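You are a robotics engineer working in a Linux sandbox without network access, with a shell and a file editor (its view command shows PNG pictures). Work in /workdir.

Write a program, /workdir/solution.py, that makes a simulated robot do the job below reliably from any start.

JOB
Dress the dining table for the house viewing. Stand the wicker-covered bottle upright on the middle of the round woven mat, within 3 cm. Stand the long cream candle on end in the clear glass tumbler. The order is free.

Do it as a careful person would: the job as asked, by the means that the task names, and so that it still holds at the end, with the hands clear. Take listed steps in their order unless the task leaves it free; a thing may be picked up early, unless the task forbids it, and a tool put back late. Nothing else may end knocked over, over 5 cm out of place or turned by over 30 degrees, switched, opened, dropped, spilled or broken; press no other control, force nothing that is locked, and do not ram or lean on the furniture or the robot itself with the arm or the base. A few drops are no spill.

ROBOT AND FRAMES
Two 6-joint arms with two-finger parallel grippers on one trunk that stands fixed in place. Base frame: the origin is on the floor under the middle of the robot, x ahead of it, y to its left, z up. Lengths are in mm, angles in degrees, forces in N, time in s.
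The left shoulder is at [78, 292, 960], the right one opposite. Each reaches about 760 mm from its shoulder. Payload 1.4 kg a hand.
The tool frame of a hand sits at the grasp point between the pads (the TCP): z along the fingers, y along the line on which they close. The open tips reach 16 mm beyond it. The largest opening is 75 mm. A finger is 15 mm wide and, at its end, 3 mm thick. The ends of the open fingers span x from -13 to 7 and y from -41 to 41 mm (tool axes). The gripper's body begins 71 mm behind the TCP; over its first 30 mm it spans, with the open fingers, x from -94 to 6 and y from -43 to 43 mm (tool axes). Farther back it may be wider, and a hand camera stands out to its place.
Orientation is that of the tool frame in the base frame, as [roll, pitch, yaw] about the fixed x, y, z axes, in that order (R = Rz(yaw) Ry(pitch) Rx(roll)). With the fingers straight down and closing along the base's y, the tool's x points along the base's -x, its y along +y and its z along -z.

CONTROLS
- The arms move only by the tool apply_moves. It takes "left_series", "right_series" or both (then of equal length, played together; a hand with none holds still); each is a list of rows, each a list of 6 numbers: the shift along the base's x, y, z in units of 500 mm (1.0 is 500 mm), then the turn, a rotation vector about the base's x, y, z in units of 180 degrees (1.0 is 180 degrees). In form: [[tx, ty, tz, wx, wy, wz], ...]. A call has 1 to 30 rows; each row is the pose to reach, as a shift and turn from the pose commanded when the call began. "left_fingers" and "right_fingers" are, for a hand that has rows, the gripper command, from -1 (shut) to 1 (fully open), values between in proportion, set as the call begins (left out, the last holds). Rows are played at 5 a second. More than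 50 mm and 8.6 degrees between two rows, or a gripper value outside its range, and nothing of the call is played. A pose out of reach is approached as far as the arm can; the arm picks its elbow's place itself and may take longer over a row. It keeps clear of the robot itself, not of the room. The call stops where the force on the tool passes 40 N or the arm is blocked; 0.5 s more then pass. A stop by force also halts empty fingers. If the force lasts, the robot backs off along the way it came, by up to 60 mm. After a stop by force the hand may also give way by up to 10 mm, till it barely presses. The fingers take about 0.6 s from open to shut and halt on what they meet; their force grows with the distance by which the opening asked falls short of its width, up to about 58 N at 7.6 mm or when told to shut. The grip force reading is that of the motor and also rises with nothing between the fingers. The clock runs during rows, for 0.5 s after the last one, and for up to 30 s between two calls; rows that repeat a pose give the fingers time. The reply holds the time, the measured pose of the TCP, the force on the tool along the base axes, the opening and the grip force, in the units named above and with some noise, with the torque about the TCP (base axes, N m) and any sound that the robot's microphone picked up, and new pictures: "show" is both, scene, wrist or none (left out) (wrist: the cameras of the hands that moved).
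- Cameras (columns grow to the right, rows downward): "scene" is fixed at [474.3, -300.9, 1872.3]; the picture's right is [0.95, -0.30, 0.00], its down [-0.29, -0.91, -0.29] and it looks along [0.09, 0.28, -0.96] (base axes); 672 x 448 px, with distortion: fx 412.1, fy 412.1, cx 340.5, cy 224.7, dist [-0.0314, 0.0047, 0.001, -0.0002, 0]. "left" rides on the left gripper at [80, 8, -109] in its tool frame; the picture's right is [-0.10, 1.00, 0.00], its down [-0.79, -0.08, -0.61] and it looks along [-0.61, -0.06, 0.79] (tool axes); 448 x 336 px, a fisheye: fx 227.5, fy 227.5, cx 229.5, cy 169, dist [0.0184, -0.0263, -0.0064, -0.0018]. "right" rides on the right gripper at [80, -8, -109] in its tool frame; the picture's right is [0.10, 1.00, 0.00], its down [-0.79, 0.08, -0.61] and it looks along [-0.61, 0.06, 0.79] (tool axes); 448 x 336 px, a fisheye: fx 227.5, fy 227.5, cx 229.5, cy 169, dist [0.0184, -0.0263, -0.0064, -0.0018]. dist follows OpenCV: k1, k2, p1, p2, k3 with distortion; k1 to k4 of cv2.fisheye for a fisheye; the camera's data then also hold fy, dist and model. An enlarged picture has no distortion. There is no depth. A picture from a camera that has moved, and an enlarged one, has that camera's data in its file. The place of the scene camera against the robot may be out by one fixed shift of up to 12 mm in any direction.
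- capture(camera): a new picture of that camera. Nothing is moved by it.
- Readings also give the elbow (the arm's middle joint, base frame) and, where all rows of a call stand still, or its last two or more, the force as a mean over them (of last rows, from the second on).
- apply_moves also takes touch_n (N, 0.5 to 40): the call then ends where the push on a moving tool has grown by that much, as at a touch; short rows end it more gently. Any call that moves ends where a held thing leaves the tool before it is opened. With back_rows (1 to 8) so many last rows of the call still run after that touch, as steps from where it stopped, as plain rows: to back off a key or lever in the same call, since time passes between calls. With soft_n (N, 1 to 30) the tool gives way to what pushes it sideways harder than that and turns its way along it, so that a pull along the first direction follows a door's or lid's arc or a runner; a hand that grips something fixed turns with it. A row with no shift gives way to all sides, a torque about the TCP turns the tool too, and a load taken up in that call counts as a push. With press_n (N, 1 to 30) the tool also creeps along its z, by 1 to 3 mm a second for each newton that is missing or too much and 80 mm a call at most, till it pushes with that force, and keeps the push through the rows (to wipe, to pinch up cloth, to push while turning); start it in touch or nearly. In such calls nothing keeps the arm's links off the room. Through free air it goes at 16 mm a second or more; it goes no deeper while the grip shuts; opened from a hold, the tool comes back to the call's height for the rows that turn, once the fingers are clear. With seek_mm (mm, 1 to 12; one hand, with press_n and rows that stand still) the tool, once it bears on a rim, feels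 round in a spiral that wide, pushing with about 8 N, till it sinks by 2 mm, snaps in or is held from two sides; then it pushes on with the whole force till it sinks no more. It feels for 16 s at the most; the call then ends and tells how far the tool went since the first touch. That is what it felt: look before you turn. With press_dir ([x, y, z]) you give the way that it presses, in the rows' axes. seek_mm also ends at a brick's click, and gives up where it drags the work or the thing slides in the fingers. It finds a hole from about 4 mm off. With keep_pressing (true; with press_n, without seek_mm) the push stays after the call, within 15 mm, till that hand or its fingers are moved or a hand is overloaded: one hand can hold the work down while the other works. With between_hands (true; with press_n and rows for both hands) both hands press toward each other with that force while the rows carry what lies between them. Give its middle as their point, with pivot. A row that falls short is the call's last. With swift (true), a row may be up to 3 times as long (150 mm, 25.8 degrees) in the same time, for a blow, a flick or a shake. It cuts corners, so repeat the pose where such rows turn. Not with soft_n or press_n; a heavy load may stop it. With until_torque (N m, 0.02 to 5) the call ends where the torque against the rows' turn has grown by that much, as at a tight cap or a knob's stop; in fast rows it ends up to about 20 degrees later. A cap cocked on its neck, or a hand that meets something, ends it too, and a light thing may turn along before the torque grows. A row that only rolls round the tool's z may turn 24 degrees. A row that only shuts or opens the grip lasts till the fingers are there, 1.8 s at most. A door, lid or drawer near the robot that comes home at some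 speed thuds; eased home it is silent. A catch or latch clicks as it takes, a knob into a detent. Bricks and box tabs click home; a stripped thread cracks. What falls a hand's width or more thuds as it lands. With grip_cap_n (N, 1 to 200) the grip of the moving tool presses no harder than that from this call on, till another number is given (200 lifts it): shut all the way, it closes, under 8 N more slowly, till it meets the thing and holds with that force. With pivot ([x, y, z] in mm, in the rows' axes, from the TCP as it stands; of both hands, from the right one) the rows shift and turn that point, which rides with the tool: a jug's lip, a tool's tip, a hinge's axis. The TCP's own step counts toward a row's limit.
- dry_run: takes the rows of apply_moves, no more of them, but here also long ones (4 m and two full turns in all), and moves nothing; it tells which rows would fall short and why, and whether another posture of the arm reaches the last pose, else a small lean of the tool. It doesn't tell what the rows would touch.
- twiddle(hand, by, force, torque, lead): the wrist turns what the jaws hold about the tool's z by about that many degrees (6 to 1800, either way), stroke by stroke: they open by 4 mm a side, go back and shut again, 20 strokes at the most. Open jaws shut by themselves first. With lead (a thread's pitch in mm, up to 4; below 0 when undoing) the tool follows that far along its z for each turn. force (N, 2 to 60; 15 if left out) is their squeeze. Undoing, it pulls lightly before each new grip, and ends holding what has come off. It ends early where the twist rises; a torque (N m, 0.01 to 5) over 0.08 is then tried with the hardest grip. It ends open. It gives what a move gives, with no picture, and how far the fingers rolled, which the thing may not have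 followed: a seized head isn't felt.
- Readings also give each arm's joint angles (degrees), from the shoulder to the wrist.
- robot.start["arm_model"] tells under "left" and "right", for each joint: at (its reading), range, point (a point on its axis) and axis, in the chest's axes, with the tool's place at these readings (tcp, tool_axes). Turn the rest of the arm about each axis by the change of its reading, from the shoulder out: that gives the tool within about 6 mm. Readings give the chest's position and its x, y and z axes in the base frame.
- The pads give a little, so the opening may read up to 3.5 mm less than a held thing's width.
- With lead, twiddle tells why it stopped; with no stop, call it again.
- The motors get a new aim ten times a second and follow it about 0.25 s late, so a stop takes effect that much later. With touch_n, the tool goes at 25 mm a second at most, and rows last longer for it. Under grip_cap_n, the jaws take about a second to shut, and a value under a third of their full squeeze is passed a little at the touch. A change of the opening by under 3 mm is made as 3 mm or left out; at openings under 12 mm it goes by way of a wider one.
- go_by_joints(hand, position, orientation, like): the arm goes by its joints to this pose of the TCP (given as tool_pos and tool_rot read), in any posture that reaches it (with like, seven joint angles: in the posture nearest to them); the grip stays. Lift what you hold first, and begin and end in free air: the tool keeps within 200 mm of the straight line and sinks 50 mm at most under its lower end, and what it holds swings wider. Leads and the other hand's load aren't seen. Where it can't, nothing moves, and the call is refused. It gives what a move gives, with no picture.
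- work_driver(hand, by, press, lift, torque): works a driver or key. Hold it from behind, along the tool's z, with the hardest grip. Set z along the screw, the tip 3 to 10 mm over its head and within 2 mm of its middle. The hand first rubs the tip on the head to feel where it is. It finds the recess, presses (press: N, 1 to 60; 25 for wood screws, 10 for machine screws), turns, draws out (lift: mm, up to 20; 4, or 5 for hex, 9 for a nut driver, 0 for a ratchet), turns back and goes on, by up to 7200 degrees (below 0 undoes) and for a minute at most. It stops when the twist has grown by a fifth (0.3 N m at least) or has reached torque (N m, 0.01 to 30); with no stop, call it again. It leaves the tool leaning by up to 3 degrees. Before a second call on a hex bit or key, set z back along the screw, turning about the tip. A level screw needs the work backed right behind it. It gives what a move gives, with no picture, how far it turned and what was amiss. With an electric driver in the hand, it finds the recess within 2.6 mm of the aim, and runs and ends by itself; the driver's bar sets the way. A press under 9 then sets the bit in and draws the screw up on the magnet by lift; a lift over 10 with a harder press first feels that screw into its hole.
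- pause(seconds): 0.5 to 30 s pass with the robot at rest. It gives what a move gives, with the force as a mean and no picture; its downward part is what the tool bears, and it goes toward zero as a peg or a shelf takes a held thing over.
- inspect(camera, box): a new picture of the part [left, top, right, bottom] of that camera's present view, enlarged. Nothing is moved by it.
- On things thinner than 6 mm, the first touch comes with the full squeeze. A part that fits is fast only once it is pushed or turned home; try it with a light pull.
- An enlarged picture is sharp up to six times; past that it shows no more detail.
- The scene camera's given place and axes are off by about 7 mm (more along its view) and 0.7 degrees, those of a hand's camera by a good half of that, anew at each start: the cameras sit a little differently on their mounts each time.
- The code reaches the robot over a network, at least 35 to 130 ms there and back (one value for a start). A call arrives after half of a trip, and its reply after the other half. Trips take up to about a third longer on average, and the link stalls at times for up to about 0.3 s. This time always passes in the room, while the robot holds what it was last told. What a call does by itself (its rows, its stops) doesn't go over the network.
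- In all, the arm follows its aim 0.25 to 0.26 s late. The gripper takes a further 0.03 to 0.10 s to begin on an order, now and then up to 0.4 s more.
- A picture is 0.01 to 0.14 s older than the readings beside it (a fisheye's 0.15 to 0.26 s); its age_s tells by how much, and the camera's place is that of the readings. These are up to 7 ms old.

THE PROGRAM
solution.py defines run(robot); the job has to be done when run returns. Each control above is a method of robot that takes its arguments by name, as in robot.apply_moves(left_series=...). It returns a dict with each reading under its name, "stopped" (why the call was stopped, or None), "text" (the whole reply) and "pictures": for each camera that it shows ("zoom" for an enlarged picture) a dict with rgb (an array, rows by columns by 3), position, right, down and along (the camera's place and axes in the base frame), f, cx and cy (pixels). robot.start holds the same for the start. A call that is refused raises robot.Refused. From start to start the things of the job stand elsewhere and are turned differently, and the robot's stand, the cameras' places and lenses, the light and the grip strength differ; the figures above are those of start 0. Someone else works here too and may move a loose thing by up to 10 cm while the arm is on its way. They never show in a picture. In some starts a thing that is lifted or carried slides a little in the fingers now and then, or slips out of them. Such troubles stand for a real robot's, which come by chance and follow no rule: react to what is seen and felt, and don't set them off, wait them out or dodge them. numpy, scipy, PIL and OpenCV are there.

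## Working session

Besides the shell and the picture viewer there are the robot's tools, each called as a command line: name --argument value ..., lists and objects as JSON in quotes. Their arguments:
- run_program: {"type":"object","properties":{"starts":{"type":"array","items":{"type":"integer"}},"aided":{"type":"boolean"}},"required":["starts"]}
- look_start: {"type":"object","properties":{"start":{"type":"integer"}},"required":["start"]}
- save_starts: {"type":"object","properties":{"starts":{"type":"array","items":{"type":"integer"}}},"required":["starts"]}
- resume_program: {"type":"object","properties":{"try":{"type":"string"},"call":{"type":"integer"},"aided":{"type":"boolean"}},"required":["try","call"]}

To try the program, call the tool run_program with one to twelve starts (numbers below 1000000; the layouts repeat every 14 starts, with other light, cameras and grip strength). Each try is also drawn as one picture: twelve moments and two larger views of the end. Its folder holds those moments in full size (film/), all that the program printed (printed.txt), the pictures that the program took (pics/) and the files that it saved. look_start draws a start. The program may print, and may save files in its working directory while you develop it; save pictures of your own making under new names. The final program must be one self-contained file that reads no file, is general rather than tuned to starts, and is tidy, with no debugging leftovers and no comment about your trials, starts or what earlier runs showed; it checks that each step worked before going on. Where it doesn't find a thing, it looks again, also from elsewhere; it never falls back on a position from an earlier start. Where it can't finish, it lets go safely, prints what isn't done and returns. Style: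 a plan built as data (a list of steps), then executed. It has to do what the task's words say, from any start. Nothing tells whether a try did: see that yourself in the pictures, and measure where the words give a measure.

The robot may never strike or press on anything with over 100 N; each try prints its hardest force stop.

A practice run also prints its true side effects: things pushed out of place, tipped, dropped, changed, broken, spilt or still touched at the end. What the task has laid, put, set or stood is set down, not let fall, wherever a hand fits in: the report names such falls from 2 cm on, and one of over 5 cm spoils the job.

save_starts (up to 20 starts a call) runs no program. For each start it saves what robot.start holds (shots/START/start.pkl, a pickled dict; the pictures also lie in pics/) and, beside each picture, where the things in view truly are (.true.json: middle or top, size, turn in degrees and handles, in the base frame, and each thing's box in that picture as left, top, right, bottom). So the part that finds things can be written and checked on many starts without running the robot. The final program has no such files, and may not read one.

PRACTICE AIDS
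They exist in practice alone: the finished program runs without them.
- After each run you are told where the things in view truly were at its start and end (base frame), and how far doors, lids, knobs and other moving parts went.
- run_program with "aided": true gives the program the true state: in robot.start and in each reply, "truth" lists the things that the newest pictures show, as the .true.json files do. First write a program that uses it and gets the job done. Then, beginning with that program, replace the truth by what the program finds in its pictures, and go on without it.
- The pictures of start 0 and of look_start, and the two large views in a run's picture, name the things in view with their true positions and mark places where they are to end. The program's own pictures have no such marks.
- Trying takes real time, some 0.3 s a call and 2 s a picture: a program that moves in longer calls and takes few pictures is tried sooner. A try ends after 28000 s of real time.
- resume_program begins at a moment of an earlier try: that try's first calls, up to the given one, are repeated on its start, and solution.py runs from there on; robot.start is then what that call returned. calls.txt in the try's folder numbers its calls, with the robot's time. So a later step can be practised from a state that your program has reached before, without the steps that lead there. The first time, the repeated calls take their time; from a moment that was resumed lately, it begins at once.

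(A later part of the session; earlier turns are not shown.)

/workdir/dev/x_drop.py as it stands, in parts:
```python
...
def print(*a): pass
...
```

View /workdir/dev/ends_054.png

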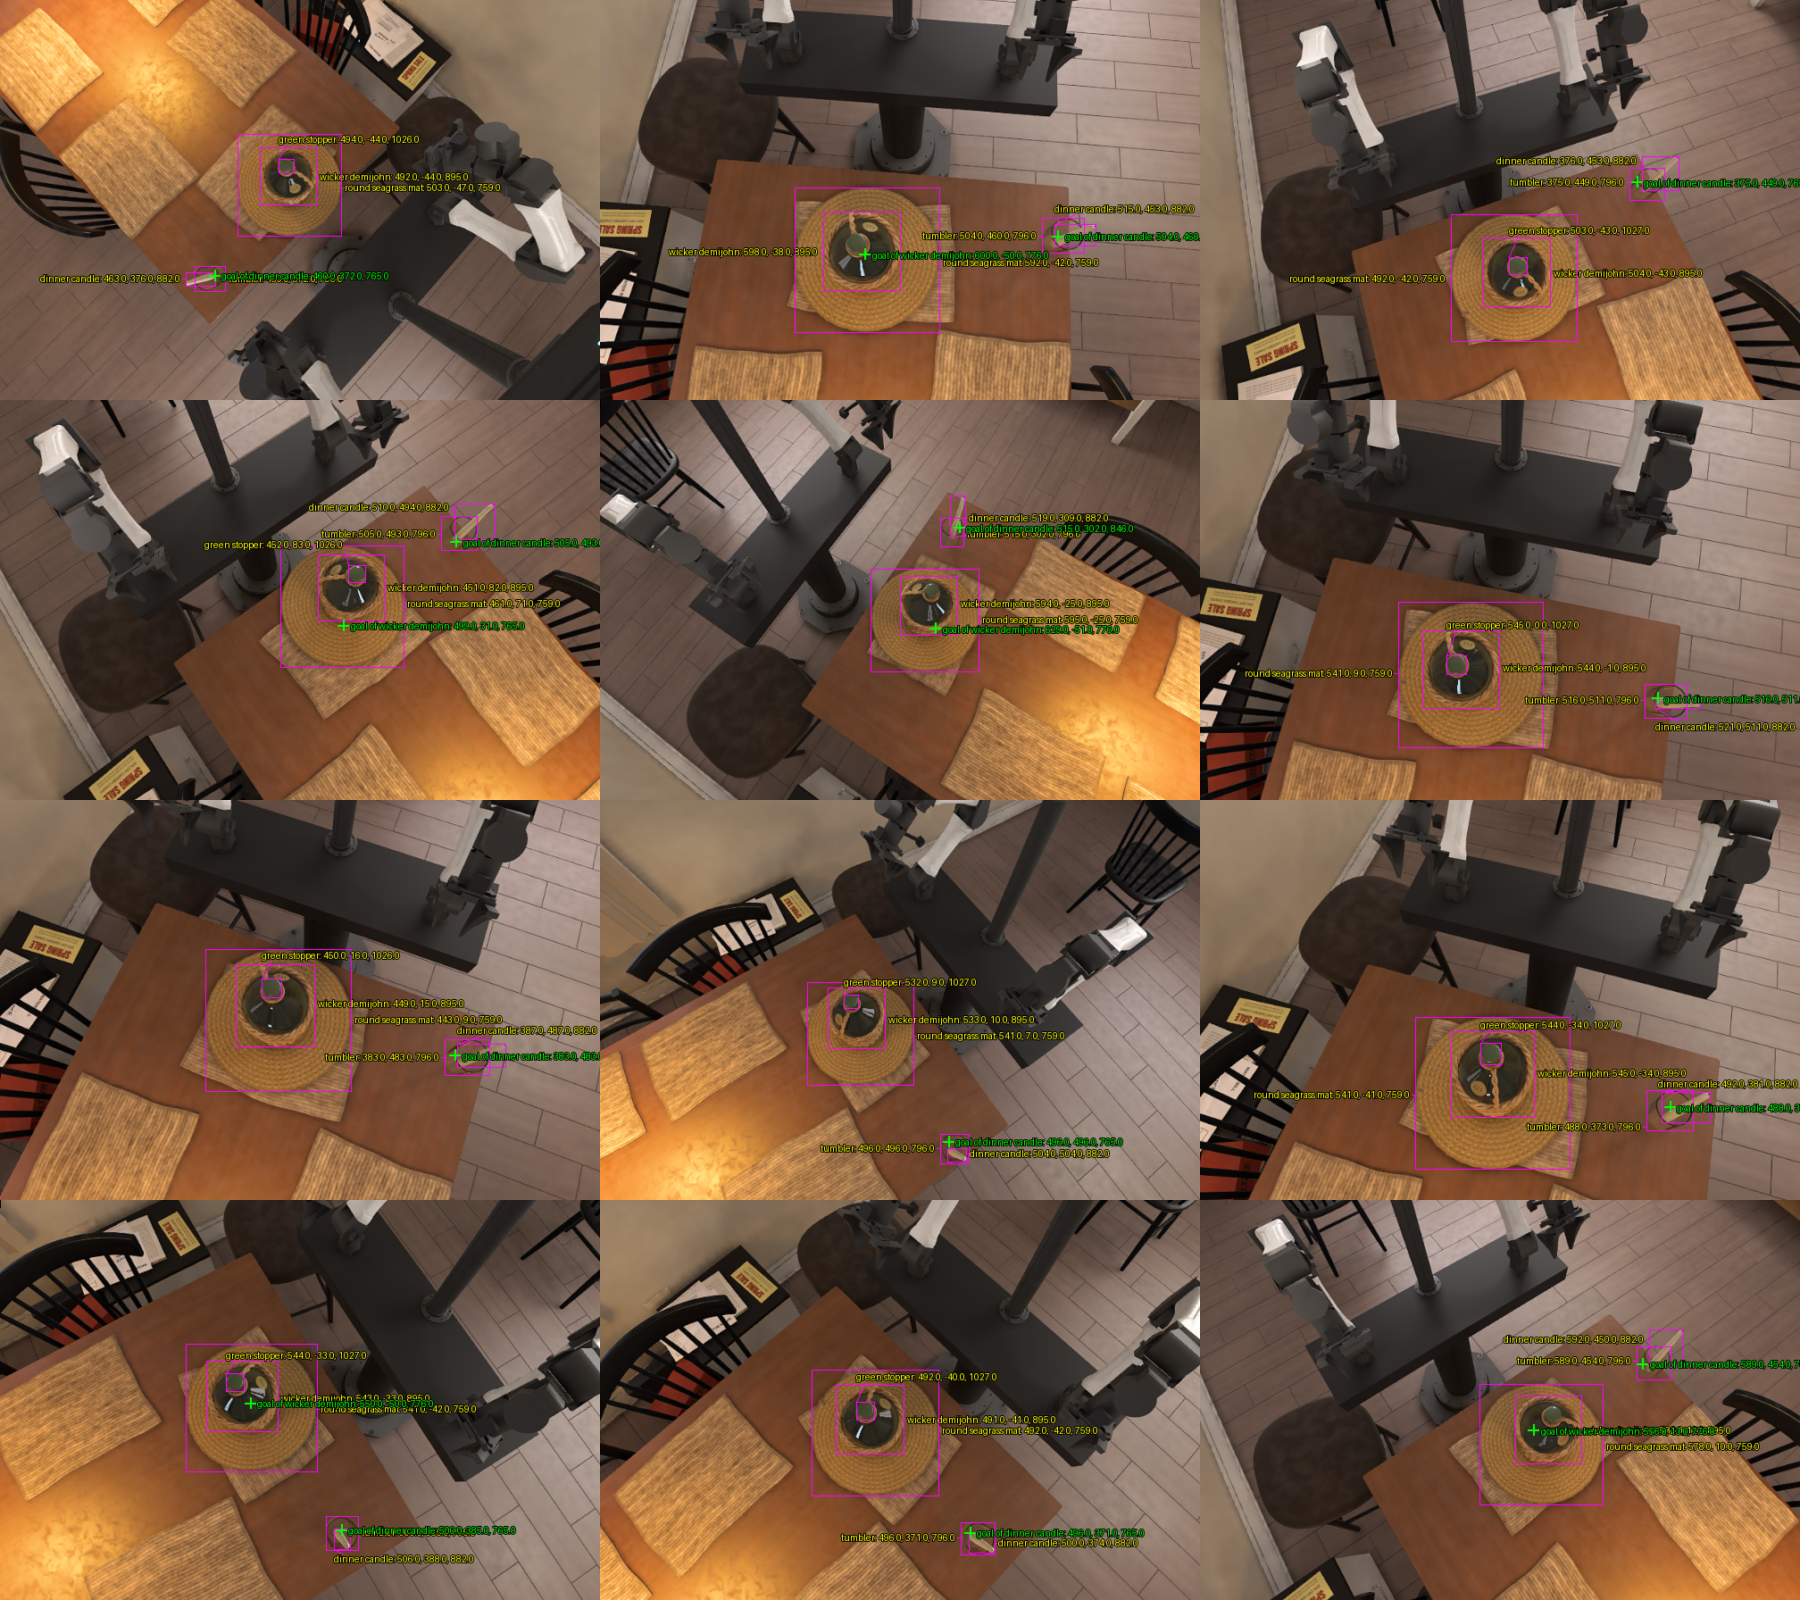

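run_program --starts '[1044,1045,1046,1047,1048,1049,1050,1051,1052,1053,1054,1055]'

```text
start 1044: the program ran to its end; ended at 132 s after 107 calls; force stops 0; side effects: none; picture: runs/055_start1044/film.png
truly, at the start (base frame, mm): wicker demijohn middle [499.0, -290.0, 883.0], turned -90.0 degrees; round seagrass mat middle [491.0, 8.0, 759.0], turned -91.0 degrees; dinner candle middle [422.0, 403.0, 761.0], turned 177.0 degrees; tumbler middle [479.0, 510.0, 796.0], turned -86.0 degrees; green stopper middle [500.0, -290.0, 1014.0], turned -90.0 degrees; woven place mat middle [498.0, 25.0, 752.0], its own corners [[359.0, -203.0, 753.0], [636.0, -184.0, 753.0], [640.0, 246.0, 753.0], [332.0, 219.0, 753.0]], 94% lying open
truly, at the end (base frame, mm): wicker demijohn middle [488.0, 10.0, 895.0], turned -54.0 degrees; round seagrass mat middle [492.0, 8.0, 759.0], turned -91.0 degrees; dinner candle middle [481.0, 514.0, 882.0], turned 148.0 degrees; tumbler middle [479.0, 510.0, 796.0], turned -85.0 degrees; green stopper middle [489.0, 11.0, 1027.0], turned -54.0 degrees
pick the candle up
hold the candle upright over the tumbler
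lower the candle into the tumbler
set the candle plumb
let go of the candle
reach for the bottle
grip the bottle's neck
set the bottle on the mat
let go of the bottle
The table is dressed.

start 1045: the program ran to its end; ended at 155 s after 127 calls; force stops 0; side effects: none; picture: runs/055_start1045/film.png
truly, at the start (base frame, mm): wicker demijohn middle [447.0, -392.0, 883.0], turned 152.0 degrees; round seagrass mat middle [541.0, -42.0, 759.0], turned -91.0 degrees; dinner candle middle [493.0, 290.0, 761.0], turned -176.0 degrees; tumbler middle [535.0, 403.0, 796.0], turned -79.0 degrees; green stopper middle [446.0, -393.0, 1014.0], turned 152.0 degrees; padded stool middle [115.0, -625.0, 331.0], turned -98.0 degrees; woven place mat middle [548.0, -24.0, 752.0], its own corners [[408.0, -252.0, 753.0], [689.0, -232.0, 753.0], [689.0, 198.0, 753.0], [382.0, 169.0, 753.0]], 94% lying open
truly, at the end (base frame, mm): wicker demijohn middle [542.0, -41.0, 895.0], turned 164.0 degrees; round seagrass mat middle [542.0, -41.0, 759.0], turned -91.0 degrees; dinner candle middle [540.0, 400.0, 882.0], turned 138.0 degrees; tumbler middle [535.0, 403.0, 796.0], turned -79.0 degrees; green stopper middle [542.0, -42.0, 1027.0], turned 164.0 degrees
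pick the candle up
hold the candle upright over the tumbler
lower the candle into the tumbler
set the candle plumb
let go of the candle
reach for the bottle
grip the bottle's neck
set the bottle on the mat
let go of the bottle
The table is dressed.

start 1046: the program ran to its end; ended at 211 s after 169 calls; force stops 0; side effects: none; picture: runs/055_start1046/film.png
truly, at the start (base frame, mm): wicker demijohn middle [488.0, -390.0, 883.0], turned -163.0 degrees; round seagrass mat middle [503.0, -47.0, 759.0], turned 88.0 degrees; dinner candle middle [575.0, 237.0, 761.0], turned 6.0 degrees; tumbler middle [460.0, 372.0, 796.0], turned -10.0 degrees; green stopper middle [488.0, -391.0, 1014.0], turned -163.0 degrees; padded stool middle [165.0, -625.0, 331.0], turned -98.0 degrees
truly, at the end (base frame, mm): wicker demijohn middle [486.0, -41.0, 895.0], turned -83.0 degrees; round seagrass mat middle [503.0, -47.0, 759.0], turned 88.0 degrees; dinner candle middle [463.0, 372.0, 882.0], turned 140.0 degrees; tumbler middle [460.0, 372.0, 796.0], turned -10.0 degrees; green stopper middle [488.0, -41.0, 1026.0], turned -83.0 degrees
pick the candle up
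check the tumbler's place
trouble: the tumbler may have been moved
lay the candle where it can be taken for standing
pick the candle up
hold the candle upright over the tumbler
lower the candle into the tumbler
set the candle plumb
let go of the candle
reach for the bottle
grip the bottle's neck
set the bottle on the mat
let go of the bottle
The table is dressed.

start 1047: the program ran to its end; ended at 208 s after 169 calls; force stops 0; side effects: none; picture: runs/055_start1047/film.png
truly, at the start (base frame, mm): wicker demijohn middle [599.0, -340.0, 883.0], turned -90.0 degrees; round seagrass mat middle [591.0, -42.0, 759.0], turned -91.0 degrees; dinner candle middle [474.0, 343.0, 761.0], turned -1.0 degrees; tumbler middle [504.0, 460.0, 796.0], turned -6.0 degrees; green stopper middle [600.0, -340.0, 1014.0], turned -90.0 degrees; padded stool middle [165.0, -625.0, 331.0], turned -98.0 degrees
truly, at the end (base frame, mm): wicker demijohn middle [588.0, -41.0, 895.0], turned -67.0 degrees; round seagrass mat middle [591.0, -42.0, 759.0], turned -91.0 degrees; dinner candle middle [501.0, 459.0, 882.0], turned 164.0 degrees; tumbler middle [504.0, 460.0, 796.0], turned -6.0 degrees; green stopper middle [589.0, -40.0, 1027.0], turned -67.0 degrees
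pick the candle up
trouble: the candle may have been moved
pick the candle up
check the tumbler's place
lay the candle where it can be taken for standing
pick the candle up
hold the candle upright over the tumbler
lower the candle into the tumbler
set the candle plumb
let go of the candle
reach for the bottle
grip the bottle's neck
set the bottle on the mat
let go of the bottle
The table is dressed.

start 1048: the program ran to its end; ended at 195 s after 159 calls; force stops 0; side effects: none; picture: runs/055_start1048/film.png
truly, at the start (base frame, mm): wicker demijohn middle [418.0, -350.0, 883.0], turned 98.0 degrees; round seagrass mat middle [491.0, -42.0, 759.0], turned -91.0 degrees; dinner candle middle [448.0, 293.0, 761.0], turned -3.0 degrees; tumbler middle [375.0, 449.0, 796.0], turned -81.0 degrees; green stopper middle [417.0, -350.0, 1014.0], turned 98.0 degrees; woven place mat middle [498.0, -25.0, 752.0], its own corners [[359.0, -253.0, 753.0], [636.0, -234.0, 753.0], [640.0, 196.0, 753.0], [332.0, 169.0, 753.0]], 94% lying open
truly, at the end (base frame, mm): wicker demijohn middle [492.0, -51.0, 895.0], turned 115.0 degrees; round seagrass mat middle [490.0, -43.0, 759.0], turned -91.0 degrees; dinner candle middle [381.0, 442.0, 882.0], turned 150.0 degrees; tumbler middle [375.0, 449.0, 796.0], turned -81.0 degrees; green stopper middle [491.0, -51.0, 1027.0], turned 115.0 degrees
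pick the candle up
check the tumbler's place
lay the candle where it can be taken for standing
pick the candle up
hold the candle upright over the tumbler
lower the candle into the tumbler
set the candle plumb
let go of the candle
reach for the bottle
grip the bottle's neck
set the bottle on the mat
let go of the bottle
The table is dressed.

start 1049: the program ran to its end; ended at 163 s after 122 calls; force stops 0; side effects: none; picture: runs/055_start1049/film.png
truly, at the start (base frame, mm): wicker demijohn middle [452.0, -325.0, 883.0], turned -63.0 degrees; round seagrass mat middle [460.0, 70.0, 759.0], turned 179.0 degrees; dinner candle middle [386.0, 319.0, 761.0], turned -25.0 degrees; tumbler middle [505.0, 493.0, 796.0], turned -79.0 degrees; green stopper middle [453.0, -325.0, 1014.0], turned -63.0 degrees; woven place mat middle [547.0, 26.0, 752.0], its own corners [[402.0, -203.0, 753.0], [701.0, -183.0, 753.0], [694.0, 242.0, 753.0], [376.0, 228.0, 753.0]], 100% lying open
truly, at the end (base frame, mm): wicker demijohn middle [462.0, 65.0, 895.0], turned -57.0 degrees; round seagrass mat middle [461.0, 70.0, 759.0], turned 179.0 degrees; dinner candle middle [510.0, 502.0, 882.0], turned 177.0 degrees; tumbler middle [505.0, 493.0, 796.0], turned -79.0 degrees; green stopper middle [464.0, 66.0, 1026.0], turned -57.0 degrees
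pick the candle up
hold the candle upright over the tumbler
lower the candle into the tumbler
set the candle plumb
let go of the candle
reach for the bottle
grip the bottle's neck
set the bottle on the mat
let go of the bottle
reach for the bottle
grip the bottle's neck
set the bottle on the mat
let go of the bottle
The table is dressed.

start 1050: the program ran to its end; ended at 197 s after 159 calls; force stops 0; side effects: none; picture: runs/055_start1050/film.png
truly, at the start (base frame, mm): wicker demijohn middle [649.0, -340.0, 883.0], turned -90.0 degrees; round seagrass mat middle [607.0, -44.0, 759.0], turned -90.0 degrees; dinner candle middle [643.0, 356.0, 761.0], turned 73.0 degrees; tumbler middle [515.0, 302.0, 796.0], turned 102.0 degrees; green stopper middle [650.0, -340.0, 1014.0], turned -90.0 degrees; woven place mat middle [631.0, -11.0, 753.0], its own corners [[483.0, -226.0, 753.0], [788.0, -226.0, 753.0], [769.0, 205.0, 753.0], [463.0, 187.0, 753.0]], 97% lying open
truly, at the end (base frame, mm): wicker demijohn middle [603.0, -35.0, 895.0], turned -71.0 degrees; round seagrass mat middle [606.0, -41.0, 759.0], turned -87.0 degrees; dinner candle middle [521.0, 303.0, 882.0], turned -128.0 degrees; tumbler middle [515.0, 302.0, 796.0], turned 102.0 degrees
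pick the candle up
check the tumbler's place
lay the candle where it can be taken for standing
pick the candle up
hold the candle upright over the tumbler
lower the candle into the tumbler
set the candle plumb
let go of the candle
reach for the bottle
grip the bottle's neck
set the bottle on the mat
let go of the bottle
The table is dressed.

start 1051: the program ran to its end; ended at 225 s after 175 calls; force stops 0; side effects: none; picture: runs/055_start1051/film.png
truly, at the start (base frame, mm): wicker demijohn middle [412.0, -342.0, 883.0], turned -93.0 degrees; round seagrass mat middle [541.0, 8.0, 759.0], turned -91.0 degrees; dinner candle middle [567.0, 296.0, 761.0], turned -11.0 degrees; tumbler middle [516.0, 511.0, 796.0], turned -173.0 degrees; green stopper middle [413.0, -342.0, 1014.0], turned -93.0 degrees; woven place mat middle [549.0, 26.0, 752.0], its own corners [[409.0, -202.0, 753.0], [690.0, -183.0, 753.0], [691.0, 246.0, 753.0], [382.0, 218.0, 753.0]], 93% lying open
truly, at the end (base frame, mm): wicker demijohn middle [537.0, 0.0, 895.0], turned -69.0 degrees; round seagrass mat middle [541.0, 9.0, 759.0], turned -90.0 degrees; dinner candle middle [522.0, 509.0, 882.0], turned 176.0 degrees; tumbler middle [516.0, 511.0, 796.0], turned -173.0 degrees; green stopper middle [538.0, 0.0, 1027.0], turned -69.0 degrees
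pick the candle up
check the tumbler's place
lay the candle where it can be taken for standing
pick the candle up
hold the candle upright over the tumbler
lower the candle into the tumbler
set the candle plumb
let go of the candle
reach for the bottle
grip the bottle's neck
set the bottle on the mat
let go of the bottle
reach for the bottle
grip the bottle's neck
set the bottle on the mat
let go of the bottle
The table is dressed.

start 1052: the program ran to its end; ended at 224 s after 170 calls; force stops 0; side effects: none; picture: runs/055_start1052/film.png
truly, at the start (base frame, mm): wicker demijohn middle [499.0, -290.0, 883.0], turned -90.0 degrees; round seagrass mat middle [443.0, 8.0, 759.0], turned 175.0 degrees; dinner candle middle [529.0, 364.0, 761.0], turned 12.0 degrees; tumbler middle [383.0, 483.0, 796.0], turned -120.0 degrees; green stopper middle [500.0, -290.0, 1014.0], turned -90.0 degrees; woven place mat middle [495.0, 35.0, 752.0], its own corners [[350.0, -176.0, 753.0], [649.0, -179.0, 753.0], [633.0, 249.0, 753.0], [328.0, 220.0, 753.0]], 94% lying open
truly, at the end (base frame, mm): wicker demijohn middle [444.0, 15.0, 895.0], turned -60.0 degrees; round seagrass mat middle [443.0, 9.0, 759.0], turned 176.0 degrees; dinner candle middle [384.0, 486.0, 882.0], turned 138.0 degrees; tumbler middle [383.0, 483.0, 796.0], turned -120.0 degrees; green stopper middle [445.0, 16.0, 1026.0], turned -60.0 degrees
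pick the candle up
check the tumbler's place
lay the candle where it can be taken for standing
pick the candle up
trouble: the tumbler may have been moved
pick the candle up
hold the candle upright over the tumbler
lower the candle into the tumbler
set the candle plumb
let go of the candle
reach for the bottle
grip the bottle's neck
set the bottle on the mat
let go of the bottle
The table is dressed.

start 1053: the program ran to its end; ended at 192 s after 152 calls; force stops 0; side effects: none; picture: runs/055_start1053/film.png
truly, at the start (base frame, mm): wicker demijohn middle [451.0, -340.0, 883.0], turned 44.0 degrees; round seagrass mat middle [541.0, 8.0, 759.0], turned -91.0 degrees; dinner candle middle [565.0, 324.0, 761.0], turned 14.0 degrees; tumbler middle [496.0, 496.0, 796.0], turned 169.0 degrees; green stopper middle [450.0, -339.0, 1014.0], turned 44.0 degrees; padded stool middle [115.0, -575.0, 331.0], turned -98.0 degrees; woven place mat middle [549.0, 26.0, 752.0], its own corners [[409.0, -202.0, 753.0], [690.0, -183.0, 753.0], [691.0, 246.0, 753.0], [382.0, 218.0, 753.0]], 93% lying open
truly, at the end (base frame, mm): wicker demijohn middle [537.0, 12.0, 895.0], turned 107.0 degrees; round seagrass mat middle [541.0, 8.0, 759.0], turned -91.0 degrees; dinner candle middle [498.0, 498.0, 882.0], turned 179.0 degrees; tumbler middle [496.0, 496.0, 796.0], turned 169.0 degrees; green stopper middle [536.0, 12.0, 1027.0], turned 107.0 degrees
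pick the candle up
check the tumbler's place
lay the candle where it can be taken for standing
pick the candle up
hold the candle upright over the tumbler
lower the candle into the tumbler
set the candle plumb
let go of the candle
reach for the bottle
grip the bottle's neck
set the bottle on the mat
let go of the bottle
The table is dressed.

start 1054: the program ran to its end; ended at 192 s after 155 calls; force stops 0; side effects: none; picture: runs/055_start1054/film.png
truly, at the start (base frame, mm): wicker demijohn middle [434.0, -386.0, 883.0], turned 46.0 degrees; round seagrass mat middle [541.0, -42.0, 759.0], turned -91.0 degrees; dinner candle middle [489.0, 251.0, 761.0], turned 12.0 degrees; tumbler middle [488.0, 373.0, 796.0], turned -148.0 degrees; green stopper middle [433.0, -385.0, 1014.0], turned 46.0 degrees; padded stool middle [115.0, -625.0, 331.0], turned -98.0 degrees; woven place mat middle [549.0, -24.0, 752.0], its own corners [[409.0, -252.0, 753.0], [690.0, -233.0, 753.0], [691.0, 196.0, 753.0], [382.0, 168.0, 753.0]], 93% lying open
truly, at the end (base frame, mm): wicker demijohn middle [542.0, -35.0, 895.0], turned 104.0 degrees; round seagrass mat middle [542.0, -41.0, 759.0], turned -91.0 degrees; dinner candle middle [491.0, 380.0, 882.0], turned 124.0 degrees; tumbler middle [488.0, 373.0, 796.0], turned -148.0 degrees; green stopper middle [541.0, -36.0, 1027.0], turned 104.0 degrees
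pick the candle up
check the tumbler's place
lay the candle where it can be taken for standing
pick the candle up
hold the candle upright over the tumbler
lower the candle into the tumbler
set the candle plumb
let go of the candle
reach for the bottle
grip the bottle's neck
set the bottle on the mat
let go of the bottle
The table is dressed.

start 1055: the program ran to its end; ended at 223 s after 172 calls; force stops 0; side effects: none; picture: runs/055_start1055/film.png
truly, at the start (base frame, mm): wicker demijohn middle [549.0, -340.0, 883.0], turned -90.0 degrees; round seagrass mat middle [541.0, -42.0, 759.0], turned -91.0 degrees; dinner candle middle [554.0, 273.0, 761.0], turned 10.0 degrees; tumbler middle [500.0, 385.0, 796.0], turned -145.0 degrees; green stopper middle [550.0, -340.0, 1014.0], turned -90.0 degrees; woven place mat middle [548.0, -25.0, 752.0], its own corners [[409.0, -253.0, 753.0], [686.0, -234.0, 753.0], [690.0, 196.0, 753.0], [382.0, 169.0, 753.0]], 94% lying open
truly, at the end (base frame, mm): wicker demijohn middle [539.0, -41.0, 895.0], turned -65.0 degrees; round seagrass mat middle [541.0, -42.0, 759.0], turned -91.0 degrees; dinner candle middle [508.0, 386.0, 882.0], turned 164.0 degrees; tumbler middle [500.0, 385.0, 796.0], turned -145.0 degrees; green stopper middle [540.0, -40.0, 1027.0], turned -65.0 degrees
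pick the candle up
trouble: the tumbler may have been moved
pick the candle up
check the tumbler's place
lay the candle where it can be taken for standing
pick the candle up
hold the candle upright over the tumbler
lower the candle into the tumbler
set the candle plumb
let go of the candle
reach for the bottle
grip the bottle's neck
set the bottle on the mat
let go of the bottle
The table is dressed.
```

```bash
cd /workdir && python3 - <<'E'
import numpy as np
from PIL import Image
R={1044:((488,10),(492,8)),1045:((542,-41),(542,-41)),1046:((486,-41),(503,-47)),1047:((588,-41),(591,-42)),1048:((492,-51),(490,-43)),1049:((462,65),(461,70)),
1050:((603,-35),(606,-41)),1051:((537,0),(541,9)),1052:((444,15),(443,9)),1053:((537,12),(541,8)),1054:((542,-35),(542,-41)),1055:((539,-41),(541,-42))}
print({s:round(float(np.hypot(*np.subtract(b,m))),1) for s,(b,m) in R.items()})
W=Image.new('RGB',(1800,1600))
for i,s in enumerate(R): W.paste(Image.open(f'runs/055_start{s}/film.png').crop((20,600,620,1000)),((i%3)*600,(i//3)*400))
W.save('dev/ends_055.png')
E
cmp solution.py runs/055_start1055/solution.py && cmp solution.py runs/054_start1032/solution.py && echo same; grep -n "^import\|^from" solution.py
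```

```text
{1044: 4.5, 1045: 0.0, 1046: 18.0, 1047: 3.2, 1048: 8.2, 1049: 5.1, 1050: 6.7, 1051: 9.8, 1052: 6.1, 1053: 5.7, 1054: 6.0, 1055: 2.2}
same
5:from collections import namedtuple
6:from itertools import product
8:import cv2
9:import numpy as np
10:from scipy.interpolate import RegularGridInterpolator
11:from scipy.spatial.transform import Rotation
```

View /workdir/dev/ends_055.png

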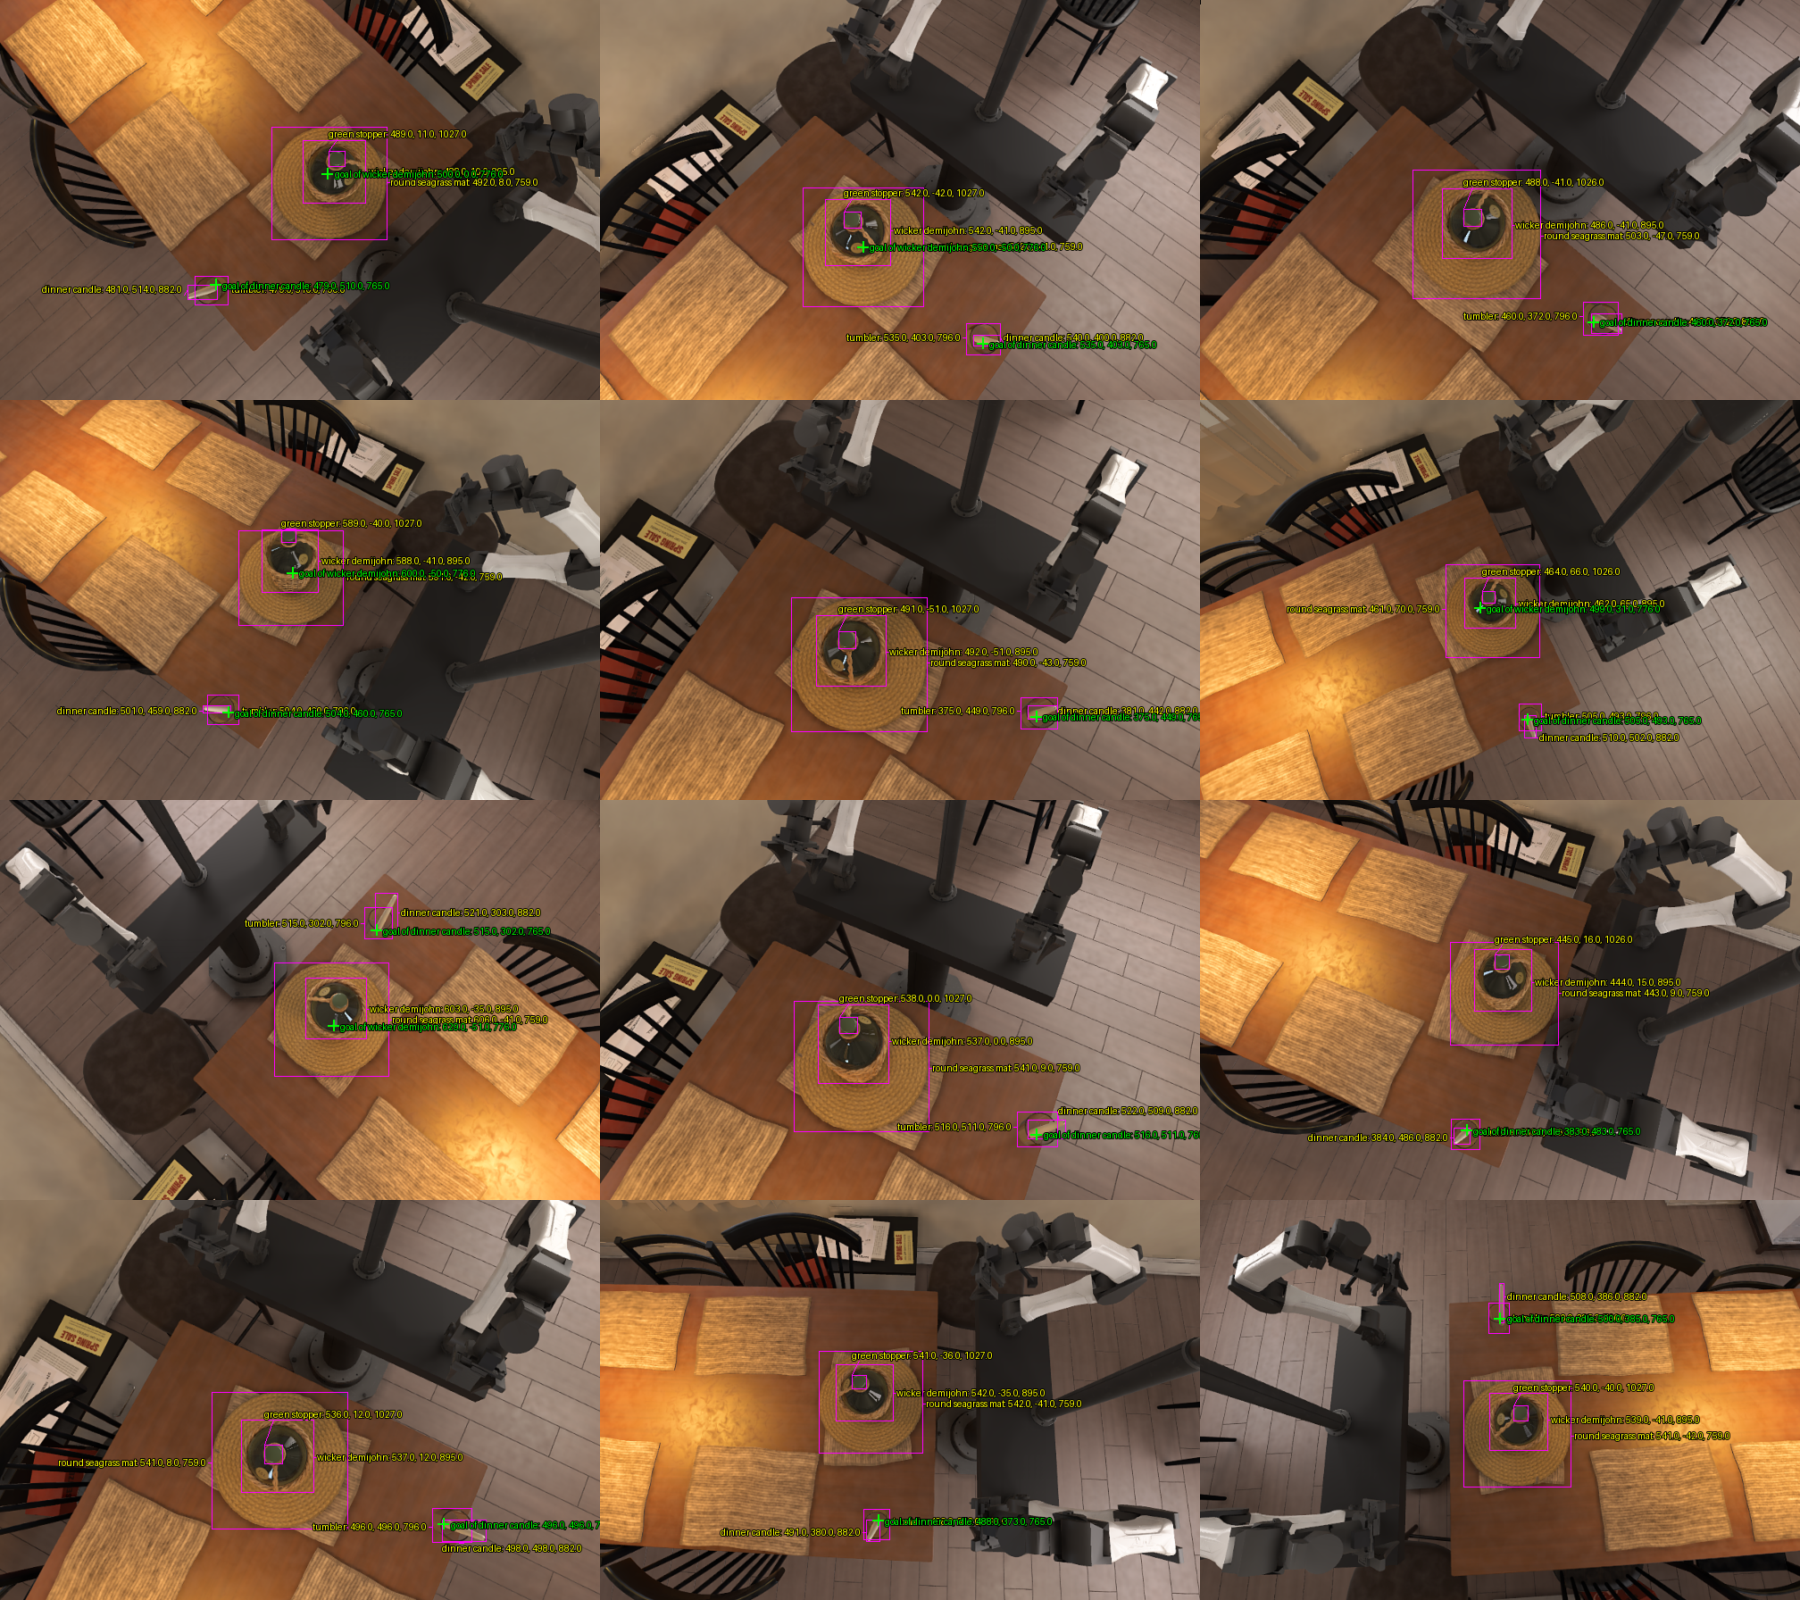

